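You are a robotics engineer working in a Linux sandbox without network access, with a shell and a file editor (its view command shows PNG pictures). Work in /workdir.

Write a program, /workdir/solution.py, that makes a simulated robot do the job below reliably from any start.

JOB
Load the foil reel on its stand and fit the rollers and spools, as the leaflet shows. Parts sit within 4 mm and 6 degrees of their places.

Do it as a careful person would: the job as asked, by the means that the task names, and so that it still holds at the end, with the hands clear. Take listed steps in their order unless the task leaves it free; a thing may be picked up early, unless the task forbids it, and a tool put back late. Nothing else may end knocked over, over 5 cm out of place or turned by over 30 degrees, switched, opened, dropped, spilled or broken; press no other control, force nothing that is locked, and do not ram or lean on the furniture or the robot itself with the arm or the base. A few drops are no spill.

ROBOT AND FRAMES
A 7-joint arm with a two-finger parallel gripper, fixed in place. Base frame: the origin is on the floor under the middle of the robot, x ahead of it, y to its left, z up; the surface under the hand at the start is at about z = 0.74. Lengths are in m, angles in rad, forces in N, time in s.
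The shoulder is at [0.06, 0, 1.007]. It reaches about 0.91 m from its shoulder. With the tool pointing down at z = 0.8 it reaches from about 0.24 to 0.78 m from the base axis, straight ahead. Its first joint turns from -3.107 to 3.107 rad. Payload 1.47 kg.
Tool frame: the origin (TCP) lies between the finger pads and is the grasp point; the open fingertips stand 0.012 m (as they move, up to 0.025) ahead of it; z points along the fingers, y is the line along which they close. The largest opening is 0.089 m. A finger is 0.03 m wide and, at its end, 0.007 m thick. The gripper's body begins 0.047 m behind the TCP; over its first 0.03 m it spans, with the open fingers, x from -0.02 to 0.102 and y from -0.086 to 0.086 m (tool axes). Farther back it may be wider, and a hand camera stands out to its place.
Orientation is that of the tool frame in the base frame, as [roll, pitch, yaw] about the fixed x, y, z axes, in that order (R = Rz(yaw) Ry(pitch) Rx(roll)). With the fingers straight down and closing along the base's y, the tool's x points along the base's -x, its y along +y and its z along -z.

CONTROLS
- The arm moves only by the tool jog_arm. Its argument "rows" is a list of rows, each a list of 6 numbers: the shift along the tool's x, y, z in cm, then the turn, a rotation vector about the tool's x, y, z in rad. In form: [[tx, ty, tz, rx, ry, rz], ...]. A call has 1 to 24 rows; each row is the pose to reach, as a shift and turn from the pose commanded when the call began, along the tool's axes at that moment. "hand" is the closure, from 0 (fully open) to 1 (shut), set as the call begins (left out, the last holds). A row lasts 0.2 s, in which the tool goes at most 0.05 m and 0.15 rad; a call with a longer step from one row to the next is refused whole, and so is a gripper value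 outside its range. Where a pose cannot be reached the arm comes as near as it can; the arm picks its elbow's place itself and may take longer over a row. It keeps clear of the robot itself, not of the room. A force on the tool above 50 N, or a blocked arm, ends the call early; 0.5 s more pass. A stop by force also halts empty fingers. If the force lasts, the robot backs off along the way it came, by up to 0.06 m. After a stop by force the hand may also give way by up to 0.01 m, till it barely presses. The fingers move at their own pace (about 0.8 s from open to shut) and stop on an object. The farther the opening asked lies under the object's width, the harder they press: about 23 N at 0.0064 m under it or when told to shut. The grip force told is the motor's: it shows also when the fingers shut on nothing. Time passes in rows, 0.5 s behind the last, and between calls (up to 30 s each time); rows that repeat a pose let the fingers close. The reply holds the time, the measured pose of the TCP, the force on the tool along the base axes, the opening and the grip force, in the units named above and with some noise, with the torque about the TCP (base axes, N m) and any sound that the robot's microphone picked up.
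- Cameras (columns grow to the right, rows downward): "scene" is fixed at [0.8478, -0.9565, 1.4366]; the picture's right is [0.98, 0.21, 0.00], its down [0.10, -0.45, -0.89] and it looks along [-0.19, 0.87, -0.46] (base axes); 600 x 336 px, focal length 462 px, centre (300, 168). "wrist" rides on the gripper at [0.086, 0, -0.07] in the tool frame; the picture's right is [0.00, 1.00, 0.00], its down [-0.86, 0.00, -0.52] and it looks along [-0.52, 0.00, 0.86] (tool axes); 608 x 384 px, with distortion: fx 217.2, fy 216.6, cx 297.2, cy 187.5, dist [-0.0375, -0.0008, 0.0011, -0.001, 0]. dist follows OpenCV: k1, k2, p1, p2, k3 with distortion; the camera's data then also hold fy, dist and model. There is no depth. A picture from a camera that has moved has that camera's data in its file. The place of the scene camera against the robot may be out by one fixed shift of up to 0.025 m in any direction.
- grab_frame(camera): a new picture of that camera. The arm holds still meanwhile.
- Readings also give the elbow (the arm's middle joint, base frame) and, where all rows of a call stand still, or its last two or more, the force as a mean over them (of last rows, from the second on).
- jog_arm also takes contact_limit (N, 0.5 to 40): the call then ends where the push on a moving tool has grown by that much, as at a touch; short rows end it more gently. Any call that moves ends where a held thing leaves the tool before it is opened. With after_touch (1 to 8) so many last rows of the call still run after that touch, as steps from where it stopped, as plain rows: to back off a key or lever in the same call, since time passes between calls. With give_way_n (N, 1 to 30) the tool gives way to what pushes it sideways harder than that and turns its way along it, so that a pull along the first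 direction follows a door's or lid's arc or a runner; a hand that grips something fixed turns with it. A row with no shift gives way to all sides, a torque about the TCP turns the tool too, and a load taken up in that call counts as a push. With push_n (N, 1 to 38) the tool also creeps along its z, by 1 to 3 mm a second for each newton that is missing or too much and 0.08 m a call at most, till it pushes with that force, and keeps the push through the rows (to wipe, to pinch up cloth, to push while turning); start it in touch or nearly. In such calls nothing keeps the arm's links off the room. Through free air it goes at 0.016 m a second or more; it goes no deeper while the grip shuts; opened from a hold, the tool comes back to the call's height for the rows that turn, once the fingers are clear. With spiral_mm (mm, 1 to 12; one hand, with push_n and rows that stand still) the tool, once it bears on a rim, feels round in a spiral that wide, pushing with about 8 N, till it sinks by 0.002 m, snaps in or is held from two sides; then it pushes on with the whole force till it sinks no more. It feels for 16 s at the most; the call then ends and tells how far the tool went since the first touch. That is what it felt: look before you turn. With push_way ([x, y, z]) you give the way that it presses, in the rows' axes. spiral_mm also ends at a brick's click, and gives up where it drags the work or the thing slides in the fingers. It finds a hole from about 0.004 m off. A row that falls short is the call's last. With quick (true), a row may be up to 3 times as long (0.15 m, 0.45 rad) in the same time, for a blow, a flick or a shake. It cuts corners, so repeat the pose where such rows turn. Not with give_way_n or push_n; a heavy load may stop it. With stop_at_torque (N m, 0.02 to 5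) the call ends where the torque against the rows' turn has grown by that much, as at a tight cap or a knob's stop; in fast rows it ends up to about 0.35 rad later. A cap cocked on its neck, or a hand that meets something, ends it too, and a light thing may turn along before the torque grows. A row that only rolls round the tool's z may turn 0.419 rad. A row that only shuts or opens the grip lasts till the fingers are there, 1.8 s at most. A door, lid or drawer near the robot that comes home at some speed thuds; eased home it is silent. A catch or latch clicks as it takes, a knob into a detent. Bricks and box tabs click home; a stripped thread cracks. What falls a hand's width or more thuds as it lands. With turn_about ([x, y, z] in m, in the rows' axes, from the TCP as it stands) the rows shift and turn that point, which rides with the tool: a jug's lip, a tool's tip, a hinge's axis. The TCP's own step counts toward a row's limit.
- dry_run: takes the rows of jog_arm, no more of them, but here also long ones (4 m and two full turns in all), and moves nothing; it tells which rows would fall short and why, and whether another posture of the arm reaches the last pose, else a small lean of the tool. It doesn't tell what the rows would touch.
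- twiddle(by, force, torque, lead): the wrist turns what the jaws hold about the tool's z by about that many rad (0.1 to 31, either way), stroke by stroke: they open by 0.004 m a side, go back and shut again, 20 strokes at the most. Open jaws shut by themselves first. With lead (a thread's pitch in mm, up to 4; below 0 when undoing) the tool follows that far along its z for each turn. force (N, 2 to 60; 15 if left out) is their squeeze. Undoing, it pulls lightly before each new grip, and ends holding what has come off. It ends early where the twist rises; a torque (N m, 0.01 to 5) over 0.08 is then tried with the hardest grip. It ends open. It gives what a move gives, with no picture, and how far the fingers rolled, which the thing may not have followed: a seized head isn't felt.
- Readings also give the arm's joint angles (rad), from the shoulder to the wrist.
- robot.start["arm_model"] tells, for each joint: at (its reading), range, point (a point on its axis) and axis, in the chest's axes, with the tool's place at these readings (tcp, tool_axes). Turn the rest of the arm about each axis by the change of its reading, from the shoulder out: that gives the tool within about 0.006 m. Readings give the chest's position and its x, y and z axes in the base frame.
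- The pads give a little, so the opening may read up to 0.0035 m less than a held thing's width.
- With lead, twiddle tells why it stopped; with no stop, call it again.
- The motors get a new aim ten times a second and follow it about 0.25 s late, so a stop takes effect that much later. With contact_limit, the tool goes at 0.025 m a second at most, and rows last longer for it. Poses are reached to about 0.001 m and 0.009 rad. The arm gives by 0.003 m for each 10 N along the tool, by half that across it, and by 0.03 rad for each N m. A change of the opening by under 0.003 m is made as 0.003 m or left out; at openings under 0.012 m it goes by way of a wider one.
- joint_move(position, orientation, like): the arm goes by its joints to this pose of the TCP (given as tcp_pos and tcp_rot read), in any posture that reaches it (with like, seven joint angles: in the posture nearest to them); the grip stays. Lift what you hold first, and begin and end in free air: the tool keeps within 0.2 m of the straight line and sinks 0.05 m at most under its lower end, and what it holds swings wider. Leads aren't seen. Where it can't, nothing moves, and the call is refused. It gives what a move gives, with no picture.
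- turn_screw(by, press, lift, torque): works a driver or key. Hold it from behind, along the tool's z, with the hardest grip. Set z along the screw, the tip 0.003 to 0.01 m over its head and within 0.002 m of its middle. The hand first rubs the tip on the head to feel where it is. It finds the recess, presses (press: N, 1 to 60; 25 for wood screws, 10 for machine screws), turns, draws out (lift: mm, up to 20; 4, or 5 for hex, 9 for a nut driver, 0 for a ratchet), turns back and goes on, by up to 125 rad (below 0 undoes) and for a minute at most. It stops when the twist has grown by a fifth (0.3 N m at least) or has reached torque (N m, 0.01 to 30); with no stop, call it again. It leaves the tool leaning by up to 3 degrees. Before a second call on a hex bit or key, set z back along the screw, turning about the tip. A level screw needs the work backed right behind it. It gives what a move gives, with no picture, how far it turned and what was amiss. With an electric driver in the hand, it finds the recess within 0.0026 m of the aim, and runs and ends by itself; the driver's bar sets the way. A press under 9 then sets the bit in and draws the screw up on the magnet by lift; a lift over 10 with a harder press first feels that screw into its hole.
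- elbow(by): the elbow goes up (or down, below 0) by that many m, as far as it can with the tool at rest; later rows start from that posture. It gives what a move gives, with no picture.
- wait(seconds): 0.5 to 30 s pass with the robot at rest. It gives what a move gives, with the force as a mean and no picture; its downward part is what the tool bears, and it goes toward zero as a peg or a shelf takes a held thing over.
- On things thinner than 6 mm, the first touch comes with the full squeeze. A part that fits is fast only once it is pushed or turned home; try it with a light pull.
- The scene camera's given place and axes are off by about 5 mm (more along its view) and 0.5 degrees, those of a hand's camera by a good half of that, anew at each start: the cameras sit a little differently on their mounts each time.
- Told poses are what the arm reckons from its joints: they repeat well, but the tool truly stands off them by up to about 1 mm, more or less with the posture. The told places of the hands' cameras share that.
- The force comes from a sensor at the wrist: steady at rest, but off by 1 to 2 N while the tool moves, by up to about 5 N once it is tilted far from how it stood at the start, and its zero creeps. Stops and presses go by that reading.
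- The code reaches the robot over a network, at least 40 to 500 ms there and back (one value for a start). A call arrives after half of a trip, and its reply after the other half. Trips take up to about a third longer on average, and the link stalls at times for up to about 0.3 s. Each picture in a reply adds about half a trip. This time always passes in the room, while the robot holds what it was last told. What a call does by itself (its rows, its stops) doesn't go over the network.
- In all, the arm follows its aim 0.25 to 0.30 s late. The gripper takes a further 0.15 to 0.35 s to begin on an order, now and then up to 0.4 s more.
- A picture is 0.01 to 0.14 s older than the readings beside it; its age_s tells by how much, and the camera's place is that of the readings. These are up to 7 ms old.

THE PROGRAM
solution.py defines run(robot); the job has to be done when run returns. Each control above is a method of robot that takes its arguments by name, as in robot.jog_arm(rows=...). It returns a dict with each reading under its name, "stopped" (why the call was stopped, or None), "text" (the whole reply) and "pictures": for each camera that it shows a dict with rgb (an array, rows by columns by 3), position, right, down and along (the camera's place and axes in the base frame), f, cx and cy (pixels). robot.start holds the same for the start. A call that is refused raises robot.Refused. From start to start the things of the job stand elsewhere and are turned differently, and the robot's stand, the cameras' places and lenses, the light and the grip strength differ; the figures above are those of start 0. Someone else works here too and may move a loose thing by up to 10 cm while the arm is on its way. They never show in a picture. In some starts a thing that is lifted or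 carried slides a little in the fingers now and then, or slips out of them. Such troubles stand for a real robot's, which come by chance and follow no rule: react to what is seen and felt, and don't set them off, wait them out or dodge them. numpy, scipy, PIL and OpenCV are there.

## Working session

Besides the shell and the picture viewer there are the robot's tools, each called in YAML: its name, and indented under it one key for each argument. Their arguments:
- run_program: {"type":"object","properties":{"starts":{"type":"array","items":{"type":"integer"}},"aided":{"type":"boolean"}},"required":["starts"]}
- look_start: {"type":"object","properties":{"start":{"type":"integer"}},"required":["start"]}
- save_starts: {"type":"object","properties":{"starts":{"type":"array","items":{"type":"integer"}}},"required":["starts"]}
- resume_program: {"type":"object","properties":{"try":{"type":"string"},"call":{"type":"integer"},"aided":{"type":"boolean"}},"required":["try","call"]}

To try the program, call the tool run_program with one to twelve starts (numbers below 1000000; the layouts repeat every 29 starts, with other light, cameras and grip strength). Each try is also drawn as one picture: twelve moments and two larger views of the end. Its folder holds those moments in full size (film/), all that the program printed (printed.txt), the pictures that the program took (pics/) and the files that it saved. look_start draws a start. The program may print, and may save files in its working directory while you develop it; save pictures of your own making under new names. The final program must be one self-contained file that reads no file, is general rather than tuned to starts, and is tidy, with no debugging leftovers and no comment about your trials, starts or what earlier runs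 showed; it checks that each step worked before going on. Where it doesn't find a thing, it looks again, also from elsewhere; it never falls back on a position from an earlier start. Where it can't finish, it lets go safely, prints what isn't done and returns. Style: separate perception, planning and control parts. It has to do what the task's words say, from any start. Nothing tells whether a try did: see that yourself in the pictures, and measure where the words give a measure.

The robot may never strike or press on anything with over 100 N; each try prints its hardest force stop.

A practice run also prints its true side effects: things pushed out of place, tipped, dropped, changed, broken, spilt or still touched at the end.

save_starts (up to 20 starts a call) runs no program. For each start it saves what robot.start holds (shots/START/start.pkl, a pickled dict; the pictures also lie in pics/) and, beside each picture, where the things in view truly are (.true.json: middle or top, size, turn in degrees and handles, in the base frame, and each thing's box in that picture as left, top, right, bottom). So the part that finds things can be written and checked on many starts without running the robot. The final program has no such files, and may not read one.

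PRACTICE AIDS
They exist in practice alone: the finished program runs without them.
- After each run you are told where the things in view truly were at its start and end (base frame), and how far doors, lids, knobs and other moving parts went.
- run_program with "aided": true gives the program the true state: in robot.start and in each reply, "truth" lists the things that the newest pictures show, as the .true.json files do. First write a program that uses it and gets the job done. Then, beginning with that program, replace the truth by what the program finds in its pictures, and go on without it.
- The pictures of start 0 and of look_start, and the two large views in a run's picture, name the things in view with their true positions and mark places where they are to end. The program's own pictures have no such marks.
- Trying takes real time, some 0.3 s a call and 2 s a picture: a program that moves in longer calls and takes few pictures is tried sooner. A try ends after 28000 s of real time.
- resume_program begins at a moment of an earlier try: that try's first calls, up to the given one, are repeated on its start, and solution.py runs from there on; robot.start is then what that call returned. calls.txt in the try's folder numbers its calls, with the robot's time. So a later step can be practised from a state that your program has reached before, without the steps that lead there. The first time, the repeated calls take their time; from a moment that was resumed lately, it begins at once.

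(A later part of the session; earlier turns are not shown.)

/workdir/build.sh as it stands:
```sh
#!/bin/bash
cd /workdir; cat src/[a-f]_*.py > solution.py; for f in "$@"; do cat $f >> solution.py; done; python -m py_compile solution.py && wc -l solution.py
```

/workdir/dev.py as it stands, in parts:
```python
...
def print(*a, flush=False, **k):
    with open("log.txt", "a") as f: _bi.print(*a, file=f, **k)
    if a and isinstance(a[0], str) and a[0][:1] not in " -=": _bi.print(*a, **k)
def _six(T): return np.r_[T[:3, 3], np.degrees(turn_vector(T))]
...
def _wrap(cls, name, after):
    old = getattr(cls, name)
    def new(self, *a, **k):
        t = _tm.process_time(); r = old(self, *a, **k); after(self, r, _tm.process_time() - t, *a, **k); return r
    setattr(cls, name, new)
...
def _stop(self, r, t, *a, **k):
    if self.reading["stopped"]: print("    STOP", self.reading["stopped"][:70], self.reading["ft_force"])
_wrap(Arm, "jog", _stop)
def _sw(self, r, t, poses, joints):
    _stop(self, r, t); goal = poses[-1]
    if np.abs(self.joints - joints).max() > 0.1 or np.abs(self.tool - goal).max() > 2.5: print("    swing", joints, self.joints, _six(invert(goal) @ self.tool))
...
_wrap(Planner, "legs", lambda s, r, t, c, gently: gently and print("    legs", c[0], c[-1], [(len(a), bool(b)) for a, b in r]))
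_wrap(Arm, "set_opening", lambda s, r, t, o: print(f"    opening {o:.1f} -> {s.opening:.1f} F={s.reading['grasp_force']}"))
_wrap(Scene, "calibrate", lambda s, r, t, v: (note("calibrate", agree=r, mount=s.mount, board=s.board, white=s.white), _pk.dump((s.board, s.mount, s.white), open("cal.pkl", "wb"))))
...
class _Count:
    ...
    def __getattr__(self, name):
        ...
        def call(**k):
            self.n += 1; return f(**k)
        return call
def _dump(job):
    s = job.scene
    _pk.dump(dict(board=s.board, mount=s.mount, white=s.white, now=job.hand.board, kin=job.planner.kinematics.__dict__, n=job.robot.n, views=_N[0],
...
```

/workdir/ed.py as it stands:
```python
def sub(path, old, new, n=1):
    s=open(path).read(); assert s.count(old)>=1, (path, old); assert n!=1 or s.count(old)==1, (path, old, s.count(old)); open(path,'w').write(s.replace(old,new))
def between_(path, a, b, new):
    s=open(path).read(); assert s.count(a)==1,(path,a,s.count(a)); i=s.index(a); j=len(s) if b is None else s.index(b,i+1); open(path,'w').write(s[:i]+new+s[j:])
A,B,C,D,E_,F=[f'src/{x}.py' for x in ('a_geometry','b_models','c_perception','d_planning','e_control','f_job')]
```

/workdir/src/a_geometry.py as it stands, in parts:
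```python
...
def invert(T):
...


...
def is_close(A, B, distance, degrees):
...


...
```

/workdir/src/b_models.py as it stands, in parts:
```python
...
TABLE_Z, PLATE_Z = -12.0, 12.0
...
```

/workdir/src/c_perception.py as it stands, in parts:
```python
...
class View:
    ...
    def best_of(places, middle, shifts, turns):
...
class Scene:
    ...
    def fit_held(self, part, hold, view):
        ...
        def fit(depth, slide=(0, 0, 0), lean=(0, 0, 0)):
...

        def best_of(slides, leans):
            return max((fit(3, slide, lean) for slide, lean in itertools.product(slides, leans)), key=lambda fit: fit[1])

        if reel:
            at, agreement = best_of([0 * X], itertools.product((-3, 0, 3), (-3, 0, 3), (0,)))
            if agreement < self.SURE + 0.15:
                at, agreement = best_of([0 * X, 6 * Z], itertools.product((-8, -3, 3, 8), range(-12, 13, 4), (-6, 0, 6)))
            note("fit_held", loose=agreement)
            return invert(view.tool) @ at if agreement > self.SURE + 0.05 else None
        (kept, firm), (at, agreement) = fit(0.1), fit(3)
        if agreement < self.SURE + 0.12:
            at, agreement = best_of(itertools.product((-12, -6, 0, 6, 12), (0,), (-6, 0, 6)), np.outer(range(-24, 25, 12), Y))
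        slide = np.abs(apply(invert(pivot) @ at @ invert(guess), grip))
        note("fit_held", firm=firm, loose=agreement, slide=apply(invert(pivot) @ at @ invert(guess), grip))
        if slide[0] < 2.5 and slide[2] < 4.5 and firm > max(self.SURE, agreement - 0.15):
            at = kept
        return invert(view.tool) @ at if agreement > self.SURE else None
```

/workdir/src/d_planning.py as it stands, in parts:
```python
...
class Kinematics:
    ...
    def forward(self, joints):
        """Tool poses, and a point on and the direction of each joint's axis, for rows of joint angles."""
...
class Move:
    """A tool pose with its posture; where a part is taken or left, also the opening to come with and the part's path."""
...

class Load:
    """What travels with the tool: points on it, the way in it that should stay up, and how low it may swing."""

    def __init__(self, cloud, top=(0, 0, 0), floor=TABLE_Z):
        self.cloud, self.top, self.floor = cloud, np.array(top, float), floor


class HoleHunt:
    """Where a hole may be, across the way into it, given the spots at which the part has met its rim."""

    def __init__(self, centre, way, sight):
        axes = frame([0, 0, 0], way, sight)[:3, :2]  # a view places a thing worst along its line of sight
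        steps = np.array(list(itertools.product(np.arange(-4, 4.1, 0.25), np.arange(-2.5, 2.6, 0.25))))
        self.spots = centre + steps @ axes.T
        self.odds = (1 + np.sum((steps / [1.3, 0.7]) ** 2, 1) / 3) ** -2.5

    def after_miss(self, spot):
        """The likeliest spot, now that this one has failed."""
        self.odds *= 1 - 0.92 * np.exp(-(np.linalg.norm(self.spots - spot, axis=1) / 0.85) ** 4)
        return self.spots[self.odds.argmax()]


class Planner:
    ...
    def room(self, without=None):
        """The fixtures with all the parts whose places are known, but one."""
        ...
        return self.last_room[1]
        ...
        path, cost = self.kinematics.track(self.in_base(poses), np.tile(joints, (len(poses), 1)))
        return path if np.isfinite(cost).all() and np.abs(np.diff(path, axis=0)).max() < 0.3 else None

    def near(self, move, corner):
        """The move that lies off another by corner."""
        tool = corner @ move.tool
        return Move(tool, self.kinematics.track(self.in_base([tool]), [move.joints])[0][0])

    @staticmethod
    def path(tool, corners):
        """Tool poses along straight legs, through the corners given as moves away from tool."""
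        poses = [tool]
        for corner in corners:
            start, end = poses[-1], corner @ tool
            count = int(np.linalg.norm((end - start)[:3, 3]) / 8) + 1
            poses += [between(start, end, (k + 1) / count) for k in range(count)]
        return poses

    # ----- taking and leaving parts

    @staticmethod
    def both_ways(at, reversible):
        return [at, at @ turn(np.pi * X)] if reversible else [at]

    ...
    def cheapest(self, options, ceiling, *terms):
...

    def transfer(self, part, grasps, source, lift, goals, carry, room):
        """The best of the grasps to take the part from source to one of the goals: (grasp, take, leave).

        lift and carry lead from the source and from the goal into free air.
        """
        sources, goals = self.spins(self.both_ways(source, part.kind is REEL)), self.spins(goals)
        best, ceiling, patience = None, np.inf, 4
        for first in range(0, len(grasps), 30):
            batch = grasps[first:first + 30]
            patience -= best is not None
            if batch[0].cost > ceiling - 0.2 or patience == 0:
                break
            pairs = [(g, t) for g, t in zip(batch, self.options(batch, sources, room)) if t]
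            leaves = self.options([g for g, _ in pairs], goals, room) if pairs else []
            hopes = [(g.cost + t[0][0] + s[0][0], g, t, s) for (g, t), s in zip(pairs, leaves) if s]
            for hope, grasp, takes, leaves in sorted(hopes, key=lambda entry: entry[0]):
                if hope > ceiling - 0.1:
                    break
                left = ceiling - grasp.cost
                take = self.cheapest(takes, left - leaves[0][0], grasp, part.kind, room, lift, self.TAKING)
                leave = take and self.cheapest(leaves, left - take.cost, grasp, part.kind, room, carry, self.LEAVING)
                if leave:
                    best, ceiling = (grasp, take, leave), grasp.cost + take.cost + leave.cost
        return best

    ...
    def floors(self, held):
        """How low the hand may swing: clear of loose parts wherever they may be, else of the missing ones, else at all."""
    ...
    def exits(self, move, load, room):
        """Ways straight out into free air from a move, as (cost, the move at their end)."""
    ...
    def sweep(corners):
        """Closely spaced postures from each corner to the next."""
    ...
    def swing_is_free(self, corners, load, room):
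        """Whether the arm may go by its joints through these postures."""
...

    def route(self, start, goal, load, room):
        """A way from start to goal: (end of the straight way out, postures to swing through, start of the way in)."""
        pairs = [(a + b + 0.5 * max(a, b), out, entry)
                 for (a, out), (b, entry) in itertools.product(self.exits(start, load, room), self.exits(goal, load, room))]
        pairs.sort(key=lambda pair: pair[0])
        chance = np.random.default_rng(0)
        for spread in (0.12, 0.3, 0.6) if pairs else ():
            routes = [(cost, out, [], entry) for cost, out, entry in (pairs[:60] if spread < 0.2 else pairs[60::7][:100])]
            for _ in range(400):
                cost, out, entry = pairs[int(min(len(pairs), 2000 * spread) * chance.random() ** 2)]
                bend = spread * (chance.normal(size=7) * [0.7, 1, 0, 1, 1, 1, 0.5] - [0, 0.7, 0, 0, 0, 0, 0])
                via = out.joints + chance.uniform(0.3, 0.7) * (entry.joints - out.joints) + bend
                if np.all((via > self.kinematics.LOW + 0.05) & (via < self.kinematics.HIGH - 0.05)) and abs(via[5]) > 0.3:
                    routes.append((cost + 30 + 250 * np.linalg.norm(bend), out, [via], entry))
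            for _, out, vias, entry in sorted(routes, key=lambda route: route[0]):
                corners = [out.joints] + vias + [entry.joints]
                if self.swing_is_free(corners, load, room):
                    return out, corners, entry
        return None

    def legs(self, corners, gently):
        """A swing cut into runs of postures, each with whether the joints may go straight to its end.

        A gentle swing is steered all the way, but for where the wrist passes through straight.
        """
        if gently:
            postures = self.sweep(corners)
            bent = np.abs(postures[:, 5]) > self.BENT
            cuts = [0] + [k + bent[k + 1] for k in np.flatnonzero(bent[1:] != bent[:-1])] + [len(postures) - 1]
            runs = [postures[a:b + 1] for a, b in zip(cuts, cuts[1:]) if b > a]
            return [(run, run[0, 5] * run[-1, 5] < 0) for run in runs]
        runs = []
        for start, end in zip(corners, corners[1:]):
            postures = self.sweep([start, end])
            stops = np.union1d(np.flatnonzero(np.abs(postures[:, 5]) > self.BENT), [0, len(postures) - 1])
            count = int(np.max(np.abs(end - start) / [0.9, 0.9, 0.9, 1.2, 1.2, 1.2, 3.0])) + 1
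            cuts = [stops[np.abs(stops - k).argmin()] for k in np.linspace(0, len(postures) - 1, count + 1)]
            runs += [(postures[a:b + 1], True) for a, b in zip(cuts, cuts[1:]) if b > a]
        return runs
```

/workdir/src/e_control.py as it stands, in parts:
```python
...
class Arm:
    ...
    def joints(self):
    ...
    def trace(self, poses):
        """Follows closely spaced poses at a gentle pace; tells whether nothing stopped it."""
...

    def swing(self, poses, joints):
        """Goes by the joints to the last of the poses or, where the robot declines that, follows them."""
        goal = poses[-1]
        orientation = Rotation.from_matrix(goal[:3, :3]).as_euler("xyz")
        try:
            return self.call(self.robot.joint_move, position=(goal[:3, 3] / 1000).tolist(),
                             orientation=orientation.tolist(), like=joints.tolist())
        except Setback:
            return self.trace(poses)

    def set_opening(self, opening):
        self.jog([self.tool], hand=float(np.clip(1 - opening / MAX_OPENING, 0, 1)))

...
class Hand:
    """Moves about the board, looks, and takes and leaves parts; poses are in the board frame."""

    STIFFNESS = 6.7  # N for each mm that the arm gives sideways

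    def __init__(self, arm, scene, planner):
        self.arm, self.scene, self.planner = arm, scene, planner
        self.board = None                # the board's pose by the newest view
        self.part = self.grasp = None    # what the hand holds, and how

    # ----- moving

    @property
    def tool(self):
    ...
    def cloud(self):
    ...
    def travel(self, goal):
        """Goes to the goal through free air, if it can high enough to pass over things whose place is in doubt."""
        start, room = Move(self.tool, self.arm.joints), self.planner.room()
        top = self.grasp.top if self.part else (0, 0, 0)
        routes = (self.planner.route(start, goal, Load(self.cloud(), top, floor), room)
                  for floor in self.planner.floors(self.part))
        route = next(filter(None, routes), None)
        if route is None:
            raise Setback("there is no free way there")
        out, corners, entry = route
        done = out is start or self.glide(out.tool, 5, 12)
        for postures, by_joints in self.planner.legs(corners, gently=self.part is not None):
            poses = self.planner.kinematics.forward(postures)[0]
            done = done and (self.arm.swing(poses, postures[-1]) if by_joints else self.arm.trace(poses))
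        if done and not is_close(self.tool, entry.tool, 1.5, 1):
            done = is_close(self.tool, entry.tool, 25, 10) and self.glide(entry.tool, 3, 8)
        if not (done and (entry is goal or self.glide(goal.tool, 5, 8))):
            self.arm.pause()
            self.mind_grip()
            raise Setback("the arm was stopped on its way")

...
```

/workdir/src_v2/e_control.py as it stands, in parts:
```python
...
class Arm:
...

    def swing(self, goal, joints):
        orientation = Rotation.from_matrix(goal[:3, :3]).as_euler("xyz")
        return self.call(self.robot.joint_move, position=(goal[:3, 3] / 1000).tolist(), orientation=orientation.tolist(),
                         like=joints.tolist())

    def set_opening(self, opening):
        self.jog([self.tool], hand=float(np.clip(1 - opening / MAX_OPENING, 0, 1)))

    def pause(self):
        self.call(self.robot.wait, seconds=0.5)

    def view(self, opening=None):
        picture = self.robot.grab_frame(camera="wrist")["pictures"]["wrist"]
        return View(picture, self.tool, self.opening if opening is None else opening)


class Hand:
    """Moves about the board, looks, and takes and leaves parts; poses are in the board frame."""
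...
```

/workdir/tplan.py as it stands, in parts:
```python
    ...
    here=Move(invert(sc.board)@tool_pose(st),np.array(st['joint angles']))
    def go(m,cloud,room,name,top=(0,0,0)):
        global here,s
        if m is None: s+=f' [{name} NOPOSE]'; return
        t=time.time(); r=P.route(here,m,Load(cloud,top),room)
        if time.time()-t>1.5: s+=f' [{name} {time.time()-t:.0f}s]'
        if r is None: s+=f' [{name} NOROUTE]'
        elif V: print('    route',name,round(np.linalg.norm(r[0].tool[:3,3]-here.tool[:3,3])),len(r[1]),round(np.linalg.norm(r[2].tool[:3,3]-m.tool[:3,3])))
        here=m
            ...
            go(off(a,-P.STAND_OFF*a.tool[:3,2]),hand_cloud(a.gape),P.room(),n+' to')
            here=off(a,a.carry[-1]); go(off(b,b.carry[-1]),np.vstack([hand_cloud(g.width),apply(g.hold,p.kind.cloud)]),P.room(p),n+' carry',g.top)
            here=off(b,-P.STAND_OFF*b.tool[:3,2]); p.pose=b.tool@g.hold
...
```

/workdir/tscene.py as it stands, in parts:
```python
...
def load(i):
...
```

View /workdir/runs/018_start91/film.png

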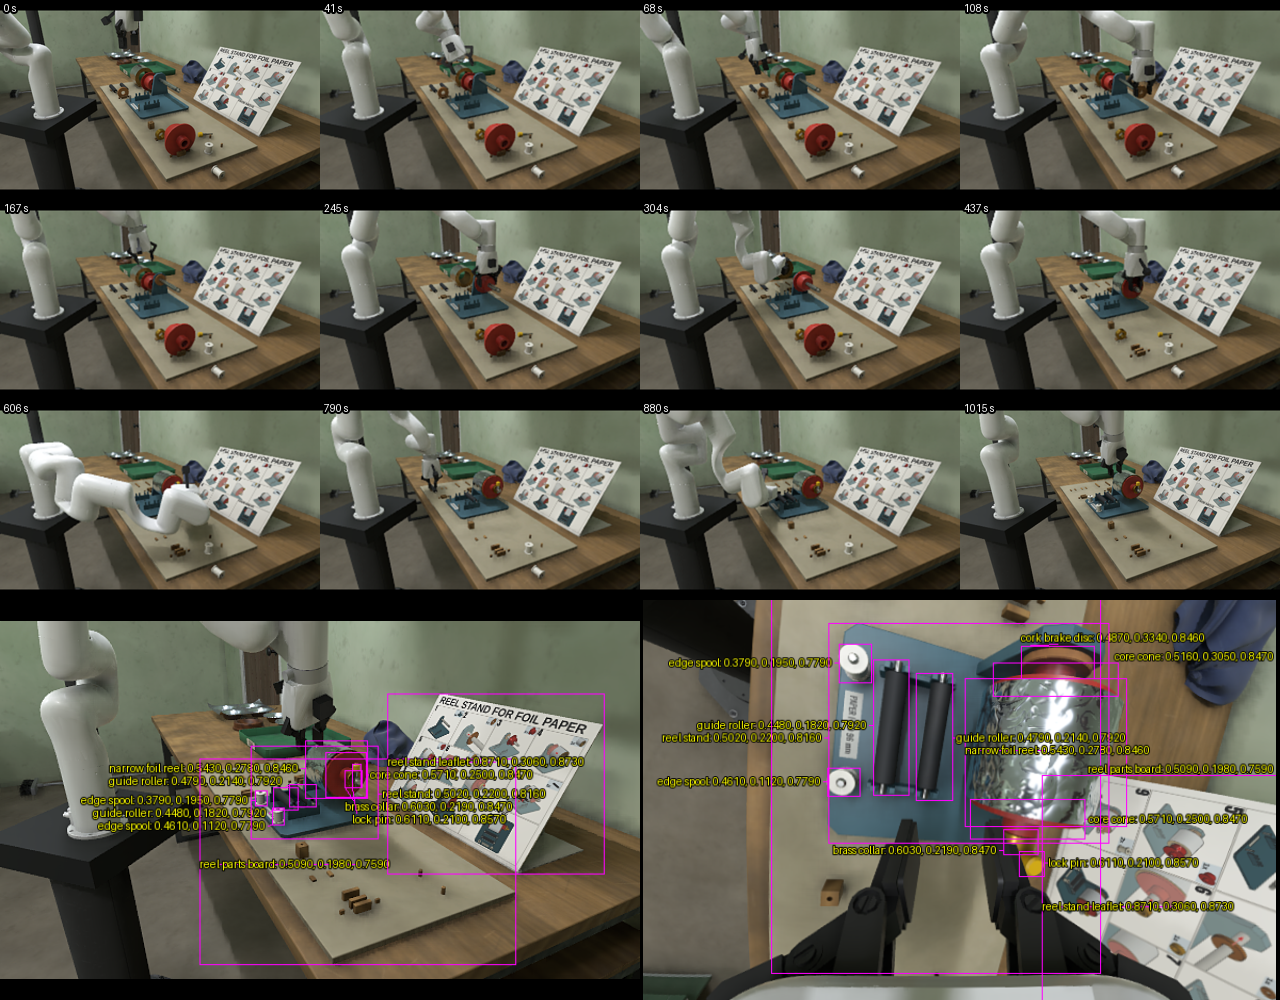

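```bash
cd /workdir; sed -n 175,216p runs/018_start91/log.txt | cut -c1-220; sed -n 195,226p runs/018_start91/calls.txt | cut -c1-200; grep -h -A3 "legs" runs/018_start8[79]/log.txt | grep -E "legs|trace|swing" | cut -c1-200
```

```text
    insert left=33.68 free=True push=[-0.43  0.28  0.2 ] beside=[ 0.    0.52 -0.67]
    insert left=19.33 free=True push=[0.07 0.07 0.3 ] beside=[0.   0.13 0.11]
    insert left=6.03 free=True push=[ 0.64 -0.35  1.2 ] beside=[ 0.    0.1  -0.01]
    insert left=-0.4 free=True push=[ 7.14  3.06 -0.9 ] beside=[ 0.   -0.55  0.08]
    opening 47.0 -> 47.2 F=0.1
  view 29 t=526
    register d=[-0.46 -0.03 -0.07  0.06 -0.04  0.03]
    check brass collar at=[50.98 80.17 94.58 -1.    0.01 -0.  ] d=[ 0.67  0.26 -0.49] agree=0.75
    confirm errors=[0.28 0.44 0.39] seated=True
-- call 189 t=526: lock pin
  view 30 t=536
    register d=[-0.01  0.74 -0.2  -0.08 -0.03 -0.06]
    check lock pin at=[313.33  51.58   8.91   0.34   0.94   0.01] d=[-0.43  0.18 -0.09] agree=0.79
== lock pin 0.8s G0.7 [-25.75   0.    18.5   -1.     0.     0.  ] take z[ 0.    0.01 -1.  ] x[-0.34 -0.94 -0.01] c0.9 leave z[-0.94  0.34 -0.  ] x[-0.  0.  1.] c1.0
    opening 34.0 -> 34.0 F=0.0
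  view 31 t=548
    register d=[-0.53  0.32 -0.64  0.02 -0.13 -0.07]
    check lock pin at=[313.09  51.77   8.83   0.33   0.94   0.01] d=[-0.24  0.19 -0.07] agree=0.77
    check lock pin at=[313.29  51.67   8.92   0.34   0.94   0.01] d=[ 0.2  -0.1   0.08] agree=0.76
    opening 0.0 -> 17.6 F=27.1
    gripped opening=17.6 force=[0.4 0.3 0.3] q=[ 0.01  0.96 -0.02  1.14  0.04  1.03  2.68]
    legs [ 0.02  0.93 -0.03  1.13  0.04  1.08  2.68] [-0.1   1.05  0.    1.1   1.27  2.01 -2.21] [(199, False)]
    trace True 199 [-0.71  1.56  1.4   1.2   0.09  1.52 -1.73] [-0.11 -0.6   0.87 -0.1  -0.1  -0.04] zmax 943.0
  view 32 t=580
    register d=[ 0.58 -0.63  0.49  0.2   0.03  0.07]
    fit_held firm=0.68 loose=0.75 slide=[-0.98 -0.72  2.13]
    held d=[-0.78 -0.61 -0.66 -0.    0.69  0.01] agree=0.75 t=0.04
    insert left=26.14 free=True push=[0.28 0.14 0.1 ] beside=[-0.06 -0.08  0.  ]
    insert left=18.44 free=True push=[0.14 0.14 0.1 ] beside=[0.32 0.41 0.  ]
    insert left=12.04 free=True push=[-0.21  0.07  0.1 ] beside=[0.19 0.54 0.  ]
    insert left=5.64 free=True push=[0.42 3.11 1.8 ] beside=[-0.64 -0.03  0.  ]
    insert left=0.54 free=True push=[0.56 1.13 3.8 ] beside=[-0.21  0.25  0.  ]
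    opening 27.0 -> 27.2 F=0.0
  view 33 t=606
    register d=[ 0.68 -0.39  0.62  0.22  0.06  0.  ]
    check lock pin at=[ 63.5   80.86 105.2    0.     0.01  -1.  ] d=[-0.66  0.28 -0.43] agree=0.82
    confirm errors=[0.2  1.15 0.44] seated=True
-- call 219 t=606: guide roller
    STOP the force on the tool passed its limit at 50 N (the readings are from  [2.4, -2.1, 2.7]
    swing [ 0.14  0.57  0.    1.3   1.02  1.62 -0.52] [-0.46  1.43  1.1   0.97  0.23  1.7  -1.52] [-42.33 161.89  17.12  25.8    4.51 -63.9 ]
  view 34 t=622
    register d=[ 0.01 -0.57  0.22  0.05  0.03  0.05]
195 544.1 s joint_move
196 548.2 s joint_move
197 548.7 s grab_frame
198 550.5 s jog_arm
199 553.3 s jog_arm
200 555.9 s jog_arm
201 557.8 s jog_arm
202 559.3 s wait
203 562.0 s jog_arm
204 568.6 s jog_arm
205 574.5 s jog_arm
206 577.2 s jog_arm
207 579.5 s jog_arm
208 579.9 s grab_frame
209 581.5 s jog_arm
210 583.0 s wait
211 586.4 s jog_arm
212 589.8 s jog_arm
213 593.2 s jog_arm
214 596.6 s jog_arm
215 600.0 s jog_arm
216 601.2 s jog_arm
217 602.9 s jog_arm
218 606.1 s jog_arm
219 606.5 s grab_frame
220 609.4 s jog_arm
221 611.1 s joint_move
222 612.6 s wait
223 616.3 s jog_arm
224 618.8 s joint_move
225 621.1 s joint_move
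226 622.3 s jog_arm
    legs [ 0.66  0.02  0.    2.44 -0.    0.68  1.44] [ 0.25  0.83  0.    1.15 -0.    1.17  1.03] [(57, False)]
    trace True 57 [ 0.31  0.82 -0.09  1.16  0.08  1.16  1.  ] [ 0.   -0.06 -1.44  0.44  0.18  0.12] zmax 980.0
    legs [ 0.73  0.43  0.    1.69  0.01  1.02 -1.63] [ 0.22  0.95  0.    0.79  0.    1.4  -2.13] [(39, False)]
    trace True 39 [ 0.24  0.96 -0.03  0.78  0.03  1.41 -2.14] [-0.6   0.22 -0.27  0.08  0.17  0.04] zmax 1042.0
    legs [0.54 0.46 0.   2.27 2.13 1.41 2.24] [-0.22  0.99  0.    1.3   1.6   1.44  2.86] [(58, False)]
    trace True 58 [-0.06  1.01 -0.26  1.3   1.78  1.56  2.87] [-0.93  2.48 -1.1   0.17 -0.07 -0.41] zmax 1253.0
    legs [-0.23  1.2   0.    0.5   0.15  1.36  0.54] [ 0.18  1.    0.    0.82 -0.    1.32  0.97] [(19, False)]
    trace True 19 [ 0.21  1.   -0.05  0.83  0.05  1.32  0.95] [-0.34  1.04 -0.18 -0.08 -0.05  0.01] zmax 864.0
    legs [-0.07  0.72 -0.02  1.47  0.01  0.96  0.7 ] [ 0.26  0.86  0.    1.07  0.    1.21 -2.1 ] [(113, False)]
    trace True 113 [-0.03  0.93  0.55  1.04 -0.45  1.28 -1.9 ] [ 0.07  0.61 -0.51  0.26 -0.06 -0.19] zmax 864.0
    legs [ 0.14  1.1   0.02  0.81 -0.02  1.23 -1.87] [-0.1   0.95  0.    1.27  1.45  1.72 -2.22] [(62, False)]
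    trace True 62 [-0.48  1.05  0.64  1.29  1.01  1.42 -2.14] [ 0.48 -0.39 -0.66 -0.   -0.19  0.11] zmax 973.0
    legs [ 1.01  0.2   0.    2.25  0.    0.7  -1.35] [ 0.03  0.29  0.    2.33 -1.53 -0.46  2.46] [(49, False), (57, True), (52, False)]
    trace True 49 [ 0.9   0.05 -0.22  2.13 -0.48  0.25 -0.18] [ 0.26 -0.03 -1.27 -0.13  0.2  -0.11] zmax 1026.0
    trace True 57 [ 0.12 -0.13  0.16  1.97 -1.16 -0.26  1.31] [-0.95 -0.27 -0.02 -0.39 -0.07 -0.14] zmax 1275.0
    swing [ 0.3  -0.13  0.    1.99 -1.09 -0.26  1.22] [ 0.12 -0.13  0.16  1.97 -1.16 -0.26  1.31] [-0.95 -0.27 -0.02 -0.39 -0.07 -0.14]
    legs [ 1.04  0.02  0.    2.48 -0.    0.64  1.83] [ 0.38  0.2   0.    2.09 -0.    0.85  1.16] [(28, False)]
    trace True 28 [ 0.62  0.21 -0.25  2.09  0.07  0.85  1.11] [ 0.56  1.08  0.02 -0.08  0.06  0.12] zmax 868.0
    legs [-0.06  1.19  0.    0.75 -0.16  0.7   0.3 ] [ 0.6   0.36  0.    1.87 -0.26  1.38  2.72] [(99, False)]
    trace True 99 [ 0.81  0.37 -0.23  1.87 -0.19  1.36  2.66] [ 0.01 -0.21  0.09 -0.13 -0.3   0.07] zmax 958.0
    legs [-0.01  1.06 -0.01  1.04 -0.45  0.66  0.86] [ 0.4   0.47  0.    1.72 -0.35  1.37  2.55] [(69, False)]
    trace False 69 [ 0.15  0.89 -0.07  1.25 -0.35  0.85  1.32] [ -36.45 -258.53   34.79   26.54   -8.7   -51.81] zmax 864.0
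    legs [-0.    1.16  0.    0.76 -0.18  1.    0.7 ] [ 0.31  0.3   0.    1.95 -0.22  1.09  2.44] [(71, False)]
    trace True 71 [ 0.54  0.3  -0.25  1.96 -0.14  1.08  2.37] [ 1.96  0.66 -0.46 -0.01  0.21 -0.34] zmax 864.0
    legs [ 0.64 -0.13  0.    2.62 -0.01  0.64  1.43] [0.21 0.65 0.   1.45 0.   1.04 0.99] [(52, False)]
    trace True 52 [ 0.32  0.65 -0.15  1.45  0.11  1.04  0.93] [ 1.1  -0.5   0.02  0.36 -0.14 -0.09] zmax 970.0
    legs [ 0.73  0.3   0.    1.95  0.01  0.89 -1.64] [ 0.17  0.75  0.    1.25 -0.    1.14 -2.18] [(44, False)]
    trace True 44 [ 0.22  0.76 -0.07  1.24  0.06  1.16 -2.21] [ 1.23  0.12  0.16  0.34  0.43 -0.17] zmax 1139.0
    legs [0.49 0.36 0.   2.44 2.09 1.46 2.18] [-0.3   0.9   0.    1.45  1.56  1.49  2.79] [(59, False)]
    trace True 59 [-0.1   0.93 -0.29  1.46  1.74  1.64  2.79] [-0.89  0.7  -1.66 -0.16 -0.39 -0.47] zmax 1230.0
    legs [-0.24  1.11  0.    0.63 -0.    1.4  -2.58] [ 0.14  0.76  0.    1.24 -0.    1.14 -2.21] [(26, False)]
    trace True 26 [ 0.11  0.76  0.04  1.24 -0.03  1.15 -2.21] [ 0.71 -1.7  -1.73  0.11  0.43 -0.34] zmax 865.0
    legs [-0.16  0.61  0.01  1.65  0.    0.88 -2.5 ] [0.22 0.66 0.   1.4  0.   1.08 1.01] [(142, False)]
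    trace True 142 [ 0.57  0.72 -0.5   1.4   0.36  1.11  0.81] [-0.6   0.28  0.17 -0.05  0.09  0.03] zmax 864.0
    legs [ 0.    0.66  0.01  1.59 -0.02  0.9  -1.12] [-0.16  1.02  0.    1.14  1.32  1.92 -2.21] [(57, False)]
    trace True 57 [-0.52  1.12  0.65  1.18  0.85  1.64 -2.09] [ 0.48  0.92 -0.77 -0.11  0.    0.02] zmax 949.0
    legs [ 1.02  0.1   0.01  2.44  0.01  0.61 -1.32] [-0.02  0.12  0.    2.29 -1.94 -0.52 -0.25] [(34, False), (32, True), (17, False)]
    trace True 34 [ 0.61 -0.31 -0.05  2.63 -0.81  0.27 -0.92] [ 0.38  0.88 -0.13  0.06 -0.04 -0.09] zmax 952.0
    trace True 32 [ 0.24 -0.03 -0.06  2.44 -1.43 -0.26 -0.61] [-0.78 -0.2  -0.03 -0.37 -0.1   0.04] zmax 965.0
    swing [ 0.18 -0.03  0.    2.41 -1.54 -0.25 -0.49] [ 0.24 -0.03 -0.06  2.44 -1.43 -0.26 -0.61] [-0.78 -0.2  -0.03 -0.37 -0.1   0.04]
    legs [ 1.08 -0.12  0.    2.64  0.    0.62 -1.28] [0.33 0.06 0.   2.27 0.   0.8  1.12] [(97, False)]
    trace True 97 [ 0.61  0.07 -0.28  2.27  0.02  0.81  1.1 ] [ 0.26 -0.77 -0.97 -0.04  0.09  0.03] zmax 867.0
    legs [-0.08  1.14  0.01  0.79 -0.18  0.99  0.63] [ 0.5  -0.04  0.    2.41 -0.23  0.96  2.48] [(76, False)]
    trace True 76 [ 0.58 -0.04 -0.08  2.41 -0.24  0.96  2.48] [ 0.18  0.1  -0.18  0.08  0.13 -0.1 ] zmax 868.0
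    legs [-0.19  1.26 -0.01  0.83  1.3   0.85 -1.83] [-0.29  0.19  0.    2.38  1.25  1.15 -2.51] [(64, False)]
    trace True 64 [-0.3   0.19  0.01  2.39  1.25  1.15 -2.52] [-1.28 -0.63 -0.37 -0.1   0.22 -0.32] zmax 863.0
```

```bash
cd /workdir; python - <<'E'
from ed import *
between_(D,"    def route(self","    def legs(",'''    def route(self, start, goal, load, room):
        """A way from start to goal: (end of the straight way out, postures to swing through, start of the way in)."""
        pairs = [(a + b + 0.5 * max(a, b), out, entry)
                 for (a, out), (b, entry) in itertools.product(self.exits(start, load, room), self.exits(goal, load, room))]
        if not pairs:
            return None
        pairs.sort(key=lambda pair: pair[0])
        chance, direct, bent = np.random.default_rng(0), min(len(pairs), 100), 3000
        pairs = pairs[:direct] + [pairs[int(len(pairs) * share ** 3)] for share in chance.random(bent)]
        outs, entries = (np.array([pair[k].joints for pair in pairs]) for k in (1, 2))
        spreads = np.r_[np.zeros(direct), np.maximum(0.7 * chance.random(bent) ** 1.5 - 0.03, 0)]
        bends = spreads[:, None] * (chance.normal(size=outs.shape) * [0.7, 1, 0, 1, 1, 1, 0.5] - [0, 0.3, 0, 0, 0, 0, 0])
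        vias = outs + chance.uniform(0.25, 0.75, (len(outs), 1)) * (entries - outs) + bends
        probes = np.hstack([a + share * (b - a) for a, b in ((outs, vias), (entries, vias)) for share in (0.2, 0.5, 0.8)] + [vias])
        tools = (invert(self.scene.board) @ self.kinematics.forward(probes.reshape(-1, 7))[0]).reshape(len(vias), -1, 4, 4)
        cost = [pair[0] for pair in pairs] + 30 * (spreads > 0) + 250 * np.linalg.norm(bends, axis=1)
        cost += load.dread * tools[..., 2, 3].max(1)
        sound = np.all((vias > self.kinematics.LOW + 0.05) & (vias < self.kinematics.HIGH - 0.05), 1)
        order = [k for k in np.argsort(cost) if not spreads[k] or (sound[k] and abs(vias[k, 5]) > self.BENT)]
        for batch in np.array_split(order, 20):
            gaps = room.gaps(load.cloud[::12], np.vstack(tools[batch])).reshape(len(batch), -1).min(1)
            for k in batch[gaps > self.FREE - 4]:
                corners = [outs[k], vias[k], entries[k]] if spreads[k] else [outs[k], entries[k]]
                if self.swing_is_free(corners, load, room):
                    return pairs[k][1], corners, pairs[k][2]
        return None

''')
between_(D,"    def legs(",None,'''    def legs(self, corners, most):
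        """A swing cut into runs of postures in which no joint turns by much more than most; none ends with a straight wrist."""
        runs = []
        for start, end in zip(corners, corners[1:]):
            postures = self.sweep([start, end])
            stops = np.union1d(np.flatnonzero(np.abs(postures[:, 5]) > self.BENT), [0, len(postures) - 1])
            count = int(np.max(np.abs(end - start) / most)) + 1
            cuts = [stops[np.abs(stops - k).argmin()] for k in np.linspace(0, len(postures) - 1, count + 1)]
            runs += [postures[a:b + 1] for a, b in zip(cuts, cuts[1:]) if b > a]
        return runs
''')
between_(D,"class Load:","class HoleHunt:",'''class Load:
    """What travels with the tool: points on it, how low it may swing, and the grasp if a part is held."""

    def __init__(self, cloud, floor, grasp=None):
        self.cloud, self.floor = cloud, floor
        self.top = np.array(grasp.top if grasp else (0, 0, 0), float)
        self.dread = 4.0 if grasp else 0.0  # the cost of each mm of height, from which a part might fall


''')
sub(D,"""                leave = take and self.cheapest(leaves, left - take.cost, grasp, part.kind, room, carry, self.LEAVING)
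""","""                leave = take and self.cheapest(self.after(take, leaves), left - take.cost, grasp, part.kind, room, carry, self.LEAVING)
""")
sub(D,"    def transfer(self",'''    @staticmethod
    def after(take, options):
        """The options with the cost of the swing from the take added."""
        swings = [0.06 * np.abs(move.joints - take.joints).max() + 0.4 * (move.joints[5] * take.joints[5] < 0) for _, move in options]
        return sorted(((hope + swing, Move(move.tool, move.joints, move.cost + swing))
                       for (hope, move), swing in zip(options, swings)), key=lambda option: option[0])

    def transfer(self''')
between_(E_,"    def swing(self, poses, joints):","    def set_opening",'''    def swing(self, goal, joints):
        """Goes by the joints to the goal, unless the robot declines; tells whether nothing stopped it."""
        orientation = Rotation.from_matrix(goal[:3, :3]).as_euler("xyz")
        with contextlib.suppress(Setback):
            return self.call(self.robot.joint_move, position=(goal[:3, 3] / 1000).tolist(),
                             orientation=orientation.tolist(), like=joints.tolist())
        return True

    def run_leg(self, poses, joints, gently):
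        """Goes along the poses, briskly by the joints or gently in rows, and ends in the given posture."""
        if not gently and not self.swing(poses[-1], joints):
            return False
        if not is_close(self.tool, poses[-1], 4, 2) and not self.trace(poses):
            return False
        return np.abs(self.joints - joints).max() < 0.15 or self.swing(poses[-1], joints)  # rows let the elbow stray

''')
between_(E_,"        top = self.grasp.top if self.part else (0, 0, 0)\n","        route = next(filter","""        routes = (self.planner.route(start, goal, Load(self.cloud(), floor, self.grasp), room)
                  for floor in self.planner.floors(self.part))
""")
between_(E_,"        for postures, by_joints in self.planner.legs","        if done and not is_close","""        for postures in self.planner.legs(corners, self.GENTLE_LEG if self.part else self.BRISK_LEG):
            done = done and self.arm.run_leg(self.planner.kinematics.forward(postures)[0], postures[-1], bool(self.part))
""")
sub(E_,"    STIFFNESS = 6.7  # N for each mm that the arm gives sideways\n","""    STIFFNESS = 6.7  # N for each mm that the arm gives sideways
    BRISK_LEG, GENTLE_LEG = (0.9, 0.9, 0.9, 1.2, 1.2, 1.2, 3.0), (0.6, 0.9, 0.9, 1.2, 0.6, 0.9, 1.0)  # turns of the joints
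""")
between_(C,"        (kept, firm), (at, agreement) = fit(0.1), fit(3)","        slide = np.abs(",'''        (kept, firm), (at, agreement) = fit(0.1), fit(3)
        axis = guess[:3, 2] @ pivot[:3, :3]
        for length, width, enough in ((12, 6, self.SURE + 0.12), (min(part.kind.half_length + 12, 36), 12, self.SURE + 0.2)):
            if agreement < enough and (width == 6 or at is not kept and np.abs(at - kept).max() > 4 or agreement < self.SURE):
                slides = [along * axis + across * np.cross(axis, Y) for along in np.arange(-length, length + 1, 6)
                          for across in range(-width, width + 1, 6)]
                at, agreement = best_of(slides, np.outer(range(-24, 25, 12), Y))
''')
s=open('dev.py').read()
a=s.index("def _sw(self"); b=s.index('_wrap(Arm, "set_opening"')
s=s[:a]+'''def _sw(self, r, t, goal, joints):
    _stop(self, r, t)
    if np.abs(self.joints - joints).max() > 0.1 or np.abs(self.tool - goal).max() > 2.5: print("    swing", joints, self.joints, _six(invert(goal) @ self.tool))
_wrap(Arm, "swing", _sw)
_wrap(Arm, "trace", lambda s, r, t, poses: print("    trace", r, len(poses), s.joints, _six(invert(poses[-1]) @ s.tool), "zmax", poses[:, 2, 3].max().round() - 752))
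'''+s[b:]
open('dev.py','w').write(s)
E
sed -n '/def fit_held/,$p' src/c_perception.py
```

```text
    def fit_held(self, part, hold, view):
        """The part's pose in the hand, near the supposed one; None if the view does not bear it out.

        One view tells little about a small part's distance, so that is kept as supposed unless the part has plainly slid.
        """
        guess, closing, reel = view.tool @ hold, view.tool[:3, 1], part.kind is REEL
        along = np.clip(apply(invert(hold), [0, 0, 10])[2], -part.kind.half_length, part.kind.half_length)
        grip = apply(view.tool, [0, 0, 15]) if reel else apply(guess, along * Z)
        across = np.cross(closing, guess[:3, 3] - view.eye)
        pivot = frame(grip, np.cross(across, closing), across)

        def fit(depth, slide=(0, 0, 0), lean=(0, 0, 0)):
            start = pivot @ shift(slide) @ turn(rad(lean)) @ invert(pivot) @ guess
            spreads = spreads_of((3, 1, depth), 4) if reel else spreads_of((3, 0.4, depth), (1, 4, 1))
            return fit_part([view], part.kind, start, pivot, spreads, self.solids(part), (6, 4, 3, 2, 1.5), 0)

        def best_of(slides, leans):
            return max((fit(3, slide, lean) for slide, lean in itertools.product(slides, leans)), key=lambda fit: fit[1])

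        if reel:
            at, agreement = best_of([0 * X], itertools.product((-3, 0, 3), (-3, 0, 3), (0,)))
            if agreement < self.SURE + 0.15:
                at, agreement = best_of([0 * X, 6 * Z], itertools.product((-8, -3, 3, 8), range(-12, 13, 4), (-6, 0, 6)))
            note("fit_held", loose=agreement)
            return invert(view.tool) @ at if agreement > self.SURE + 0.05 else None
        (kept, firm), (at, agreement) = fit(0.1), fit(3)
        axis = guess[:3, 2] @ pivot[:3, :3]
        for length, width, enough in ((12, 6, self.SURE + 0.12), (min(part.kind.half_length + 12, 36), 12, self.SURE + 0.2)):
            if agreement < enough and (width == 6 or at is not kept and np.abs(at - kept).max() > 4 or agreement < self.SURE):
                slides = [along * axis + across * np.cross(axis, Y) for along in np.arange(-length, length + 1, 6)
                          for across in range(-width, width + 1, 6)]
                at, agreement = best_of(slides, np.outer(range(-24, 25, 12), Y))
        slide = np.abs(apply(invert(pivot) @ at @ invert(guess), grip))
        note("fit_held", firm=firm, loose=agreement, slide=apply(invert(pivot) @ at @ invert(guess), grip))
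        if slide[0] < 2.5 and slide[2] < 4.5 and firm > max(self.SURE, agreement - 0.15):
            at = kept
        return invert(view.tool) @ at if agreement > self.SURE else None
```

```bash
cd /workdir; python - <<'E'
from ed import *
between_(C,"        def best_of(slides, leans):","        if reel:\n",'''        def best_of(slides, leans):
            fits = [(*fit(3, slide, lean), np.linalg.norm(slide)) for slide, lean in itertools.product(slides, leans)]
            return max(fits, key=lambda fit: fit[1] - 0.003 * fit[2])[:2]

''')
between_(C,"        for length, width, enough in","        slide = np.abs(",'''        for length, width, enough in ((12, 6, 0.54), (6 * min(part.kind.half_length // 6 + 2, 6), 12, 0.62)):
            if agreement > enough:
                break
            slides = [along * axis + across * np.cross(axis, Y)
                      for along in np.arange(-length, length + 1, 6) for across in range(-width, width + 1, 6)]
            at, agreement = best_of(slides, np.outer(range(-24, 25, 12), Y))
''')
s=open('dev.py').read()
s=s.replace('''            self.n += 1; return f(**k)
''','''            self.n += 1
            try: return f(**k)
            except self.Refused as e: print("    REFUSED", name, str(e)[:200], np.round(k.get("like", 0), 2)); raise
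''')
open('dev.py','w').write(s)
s=open('tplan.py').read()
s=s.replace("def go(m,cloud,room,name,top=(0,0,0)):","def go(m,cloud,room,name,top=None):").replace("Load(cloud,top)","Load(cloud,TABLE_Z,top)").replace("n+' carry',g.top)","n+' carry',g)")
s=s.replace("        here=m\n","        if r and top:\n            zs=(invert(sc.board)@P.kinematics.forward(P.sweep(r[1]))[0])[:,2,3]; s+=f'(z{zs.max():.0f} q{np.abs(r[1][0]-r[1][-1]).max():.1f}{\"F\" if r[1][0][5]*r[1][-1][5]<0 else \"\"})'\n        here=m\n")
open('tplan.py','w').write(s)
E
export OMP_NUM_THREADS=1 OPENBLAS_NUM_THREADS=1; timeout 570 python tplan.py $(seq 0 2 28) > /tmp/a.txt 2>&1 & timeout 570 python tplan.py $(seq 1 2 28) > /tmp/b.txt 2>&1; wait; grep -h -E "layout|Error" /tmp/a.txt /tmp/b.txt
```

```text
layout 0: isc:2.0(z130 q1.4) one:1.3(z203 q0.6) eel:4.2(z291 q1.3) one:1.8(z113 q0.6) lar:1.3(z113 q0.4) pin:2.9(z164 q1.4) ler:3.0(z102 q2.1) ler:2.2(z116 q0.7) ool:3.7(z112 q1.8) ool:3.5(z84 q1.7) 21s
layout 2: isc:2.0(z118 q1.1) one:1.3(z169 q0.8) eel:4.1(z297 q1.0) one:1.7(z113 q0.5) lar:1.3(z113 q0.4) pin:2.7(z164 q1.3) ler:2.9(z125 q2.1) ler:2.3(z116 q0.7) ool:2.7(z110 q2.2) ool:3.1(z97 q1.4) 19s
layout 4: isc:2.0(z115 q0.9) one:1.3(z196 q0.6) eel:4.1(z264 q0.9) one:1.6(z113 q0.4) lar:1.3(z113 q0.4) pin:2.8(z164 q4.8) ler:3.0(z129 q2.2) ler:2.3(z116 q0.8) ool:4.7(z130 q1.7) ool:2.7(z85 q2.1) 16s
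layout 6: isc:2.0(z121 q1.0) one:1.3(z207 q0.8) eel:4.1(z250 q1.1) one:1.6(z113 q0.4) lar:1.3(z113 q0.4) ck pin:NONE ler:3.1(z107 q1.1F) ler:2.2(z116 q0.7) ool:1.8(z113 q1.7) ool:3.2(z99 q1.6) 18s
layout 8: isc:2.0(z109 q0.6) one:1.3(z210 q0.7) eel:4.2(z192 q0.9) one:1.6(z113 q0.4) lar:1.3(z113 q0.6) pin:3.1(z164 q4.9) ler:3.2(z108 q1.4F) ler:2.2(z116 q0.6) ool:4.1(z84 q3.5) ool:1.7(z83 q0.4) 16s
layout 10: isc:2.0(z109 q0.7) one:1.4(z181 q0.5) eel:4.3(z264 q1.0) one:1.7(z122 q0.4) lar:1.3(z113 q1.0) pin:2.8(z73 q0.6) pin:2.8(z164 q3.3) ler:3.2(z130 q1.5F) ler:2.2(z116 q0.6) ool:1.8(z111 q1.5) ool:2.1(z86 q1.4) 29s
layout 12: isc:2.0(z109 q0.6) one:1.3(z251 q0.7) eel:4.2(z290 q0.8) one:1.6(z123 q0.4) lar:1.3(z113 q0.6) ck pin:NONE ler:3.2(z108 q1.4F) ler:2.2(z116 q0.6) ool:1.8(z117 q1.2) ool:2.7(z84 q2.2) 16s
layout 14: isc:2.0(z121 q1.0) one:1.3(z218 q0.6) eel:4.1(z237 q0.9) one:1.6(z113 q0.4) lar:1.3(z113 q0.4) pin:2.0(z60 q0.9) pin:2.5(z164 q1.8) ler:3.1(z127 q1.1F) ler:2.2(z116 q0.7) ool:3.0(z59 q0.6) ool:5.3(z114 q1.7) ool:1.8(z88 q0.7) 28s
layout 16: isc:2.0(z112 q0.7) one:1.3(z173 q0.6) eel:4.1(z217 q0.9) one:1.6(z123 q0.4) lar:1.3(z113 q0.4) pin:2.7(z164 q2.1) ler:3.1(z111 q2.2) ler:2.2(z116 q0.7) ool:2.7(z106 q2.4) ool:1.8(z112 q1.8) 15s
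layout 18: isc:2.0(z111 q0.5) one:1.3(z202 q0.6) eel:4.2(z261 q1.1) one:1.6(z123 q0.5) lar:1.3(z113 q0.4) pin:2.5(z164 q4.6) ler:3.2(z127 q1.0F) ler:2.2(z116 q0.8) ool:1.8(z111 q0.9) ool:3.8(z101 q1.6) 14s
layout 20: isc:2.0(z116 q0.6) one:1.3(z218 q0.6) eel:4.2(z256 q1.1) one:1.6(z123 q0.4) lar:1.3(z113 q0.5) pin:3.5(z164 q3.1) ler:3.1(z111 q1.1F) ler:2.2(z116 q0.7) ool:4.8(z117 q4.9) ool:1.8(z84 q0.9) 18s
layout 22: isc:2.0(z116 q0.6) one:1.3(z174 q0.5) eel:4.2(z247 q1.0) one:1.6(z113 q0.4) lar:1.3(z113 q0.5) ler:3.1(z111 q1.1F) ler:2.2(z116 q0.7) ool:1.8(z120 q1.5) ool:1.8(z92 q1.2) 17s
layout 24: isc:2.0(z113 q0.8) one:1.3(z169 q0.7) eel:4.3(z266 q0.9) one:1.7(z112 q0.4) lar:1.3(z113 q0.6) pin:2.7(z164 q1.4) ler:3.2(z108 q1.3F) ler:2.2(z116 q0.6) ool:5.1(z67 q2.1) ool:5.1(z82 q5.1) ool:2.7(z85 q2.2) 16s
layout 26: isc:2.0(z120 q0.6) one:1.3(z169 q0.6) eel:4.1(z244 q0.9) one:1.6(z113 q0.4) lar:1.3(z113 q0.4) pin:4.3(z164 q1.3) ler:3.1(z127 q1.0F) ler:2.2(z116 q0.8) ool:1.8(z112 q0.9) ool:1.8(z95 q1.5) 15s
layout 28: isc:2.0(z125 q0.7) one:1.3(z209 q0.5) eel:4.2(z202 q1.0) one:1.6(z113 q0.4) lar:1.3(z113 q0.6) pin:6.4(z162 q1.2) ler:3.2(z107 q1.1F) ler:2.2(z116 q0.6) ool:3.7(z111 q2.0) ool:1.8(z91 q1.4) 16s
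layout 1: isc:2.0(z109 q0.7) one:1.4(z217 q0.5) eel:4.3(z183 q1.0) one:1.7(z122 q0.4) lar:1.3(z113 q1.0) pin:3.7(z164 q1.5) ler:3.2(z130 q1.5F) ler:2.2(z116 q0.6) ool:3.4(z113 q1.5) ool:1.9(z87 q1.2) 21s
layout 3: isc:2.0(z111 q0.9) one:1.3(z218 q0.6) eel:4.3(z245 q1.0) one:1.6(z113 q0.5) lar:1.3(z113 q0.5) pin:3.5(z157 q1.3) ler:3.2(z120 q1.2F) ler:2.2(z116 q0.7) ool:1.8(z111 q1.0) ool:1.8(z86 q1.0) 18s
layout 5: isc:2.0(z109 q0.7) one:1.4(z182 q0.6) eel:4.3(z294 q0.8) one:1.7(z122 q0.4) lar:1.3(z113 q1.0) pin:2.8(z180 q3.7) ler:3.2(z116 q1.4F) ler:2.2(z116 q0.6) ool:1.8(z101 q1.1) ool:3.2(z99 q1.6) 18s
layout 7: isc:2.0(z109 q0.6) one:1.3(z210 q0.7) eel:4.2(z303 q0.8) one:1.6(z113 q0.4) lar:1.3(z113 q0.6) pin:2.7(z164 q1.8) ler:3.2(z108 q1.4F) ler:2.2(z116 q0.6) ool:1.9(z109 q1.6) ool:3.2(z99 q1.5) 19s
layout 9: isc:2.0(z120 q0.6) one:1.3(z186 q0.6) eel:4.1(z248 q1.1) one:1.6(z123 q0.4) lar:1.3(z113 q0.4) pin:3.5(z168 q3.1) ler:3.1(z127 q1.0F) ler:2.2(z116 q0.8) ool:1.8(z123 q1.1) ool:1.8(z86 q0.8) 17s
layout 11: isc:2.0(z121 q1.0) one:1.3(z218 q0.6) eel:4.1(z250 q1.1) one:1.6(z113 q0.4) lar:1.3(z113 q0.4) pin:3.5(z164 q1.4) ler:3.1(z127 q1.1F) ler:2.2(z116 q0.7) ool:4.2(z84 q3.4) ool:1.8(z114 q1.2) 15s
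layout 13: isc:2.0(z121 q1.0) one:1.3(z218 q0.6) eel:4.1(z239 q0.8) one:1.6(z113 q0.4) lar:1.3(z113 q0.4) pin:1.7(z63 q0.4) pin:2.7(z164 q4.7) ler:3.1(z127 q1.1F) ler:2.2(z116 q0.7) ool:5.7(z55 q1.1) ool:5.3(z108 q1.8) ool:1.8(z84 q1.0) 29s
layout 15: isc:2.0(z109 q0.6) one:1.3(z189 q1.1) eel:4.2(z276 q0.8) one:1.6(z113 q0.4) lar:1.3(z113 q0.6) pin:5.3(z164 q1.7) ler:3.2(z108 q1.4F) ler:2.2(z116 q0.6) ool:1.7(z111 q0.6) ool:1.8(z111 q0.7) 14s
layout 17: isc:2.0(z116 q0.6) one:1.3(z222 q0.6) eel:4.2(z241 q1.2) one:1.6(z113 q0.4) lar:1.3(z113 q0.5) pin:2.5(z164 q4.0) ler:3.1(z127 q1.1F) ler:2.2(z116 q0.7) ool:1.8(z110 q1.8) ool:2.7(z86 q1.8) 14s
layout 19: isc:2.0(z125 q0.7) one:1.3(z209 q0.5) eel:4.2(z246 q0.8) one:1.6(z113 q0.4) lar:1.3(z113 q0.6) pin:2.5(z164 q1.4) ler:3.2(z107 q1.1F) ler:2.2(z116 q0.6) ool:3.7(z113 q4.5) ool:1.8(z83 q0.9) 13s
layout 21: isc:2.1(z116 q0.6) one:1.5(z184 q0.7) eel:4.4(z264 q1.0) one:1.9(z112 q0.4) lar:1.3(z112 q0.4) pin:4.1(z195 q2.0) ler:3.2(z124 q1.4F) ler:2.2(z116 q0.6) ool:1.8(z100 q0.8) ool:1.8(z111 q0.9) 17s
layout 23: isc:2.0(z118 q1.1) one:1.3(z169 q0.8) eel:4.1(z257 q1.2) one:1.7(z113 q0.5) lar:1.3(z113 q0.4) pin:2.7(z164 q1.5) ler:2.9(z124 q2.1) ler:2.3(z116 q0.7) ool:3.1(z119 q3.6) ool:3.7(z103 q4.4) 17s
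layout 25: isc:2.0(z120 q0.6) one:1.3(z169 q0.6) eel:4.1(z262 q1.0) one:1.6(z113 q0.4) lar:1.3(z113 q0.4) pin:5.1(z180 q2.6) ler:3.1(z127 q1.0F) ler:2.2(z116 q0.8) ool:4.3(z84 q1.6) ool:2.7(z114 q2.3) 16s
layout 27: isc:2.0(z111 q0.5) one:1.3(z183 q0.7) eel:4.2(z274 q1.0) one:1.6(z125 q0.5) lar:1.3(z113 q0.4) pin:4.9(z163 q4.4) ler:3.2(z127 q1.0F) ler:2.2(z116 q0.8) ool:1.8(z111 q0.6) ool:1.8(z111 q1.7) 17s
```

```bash
cd /workdir; ./build.sh dev.py
```

```text
2214 solution.py
```

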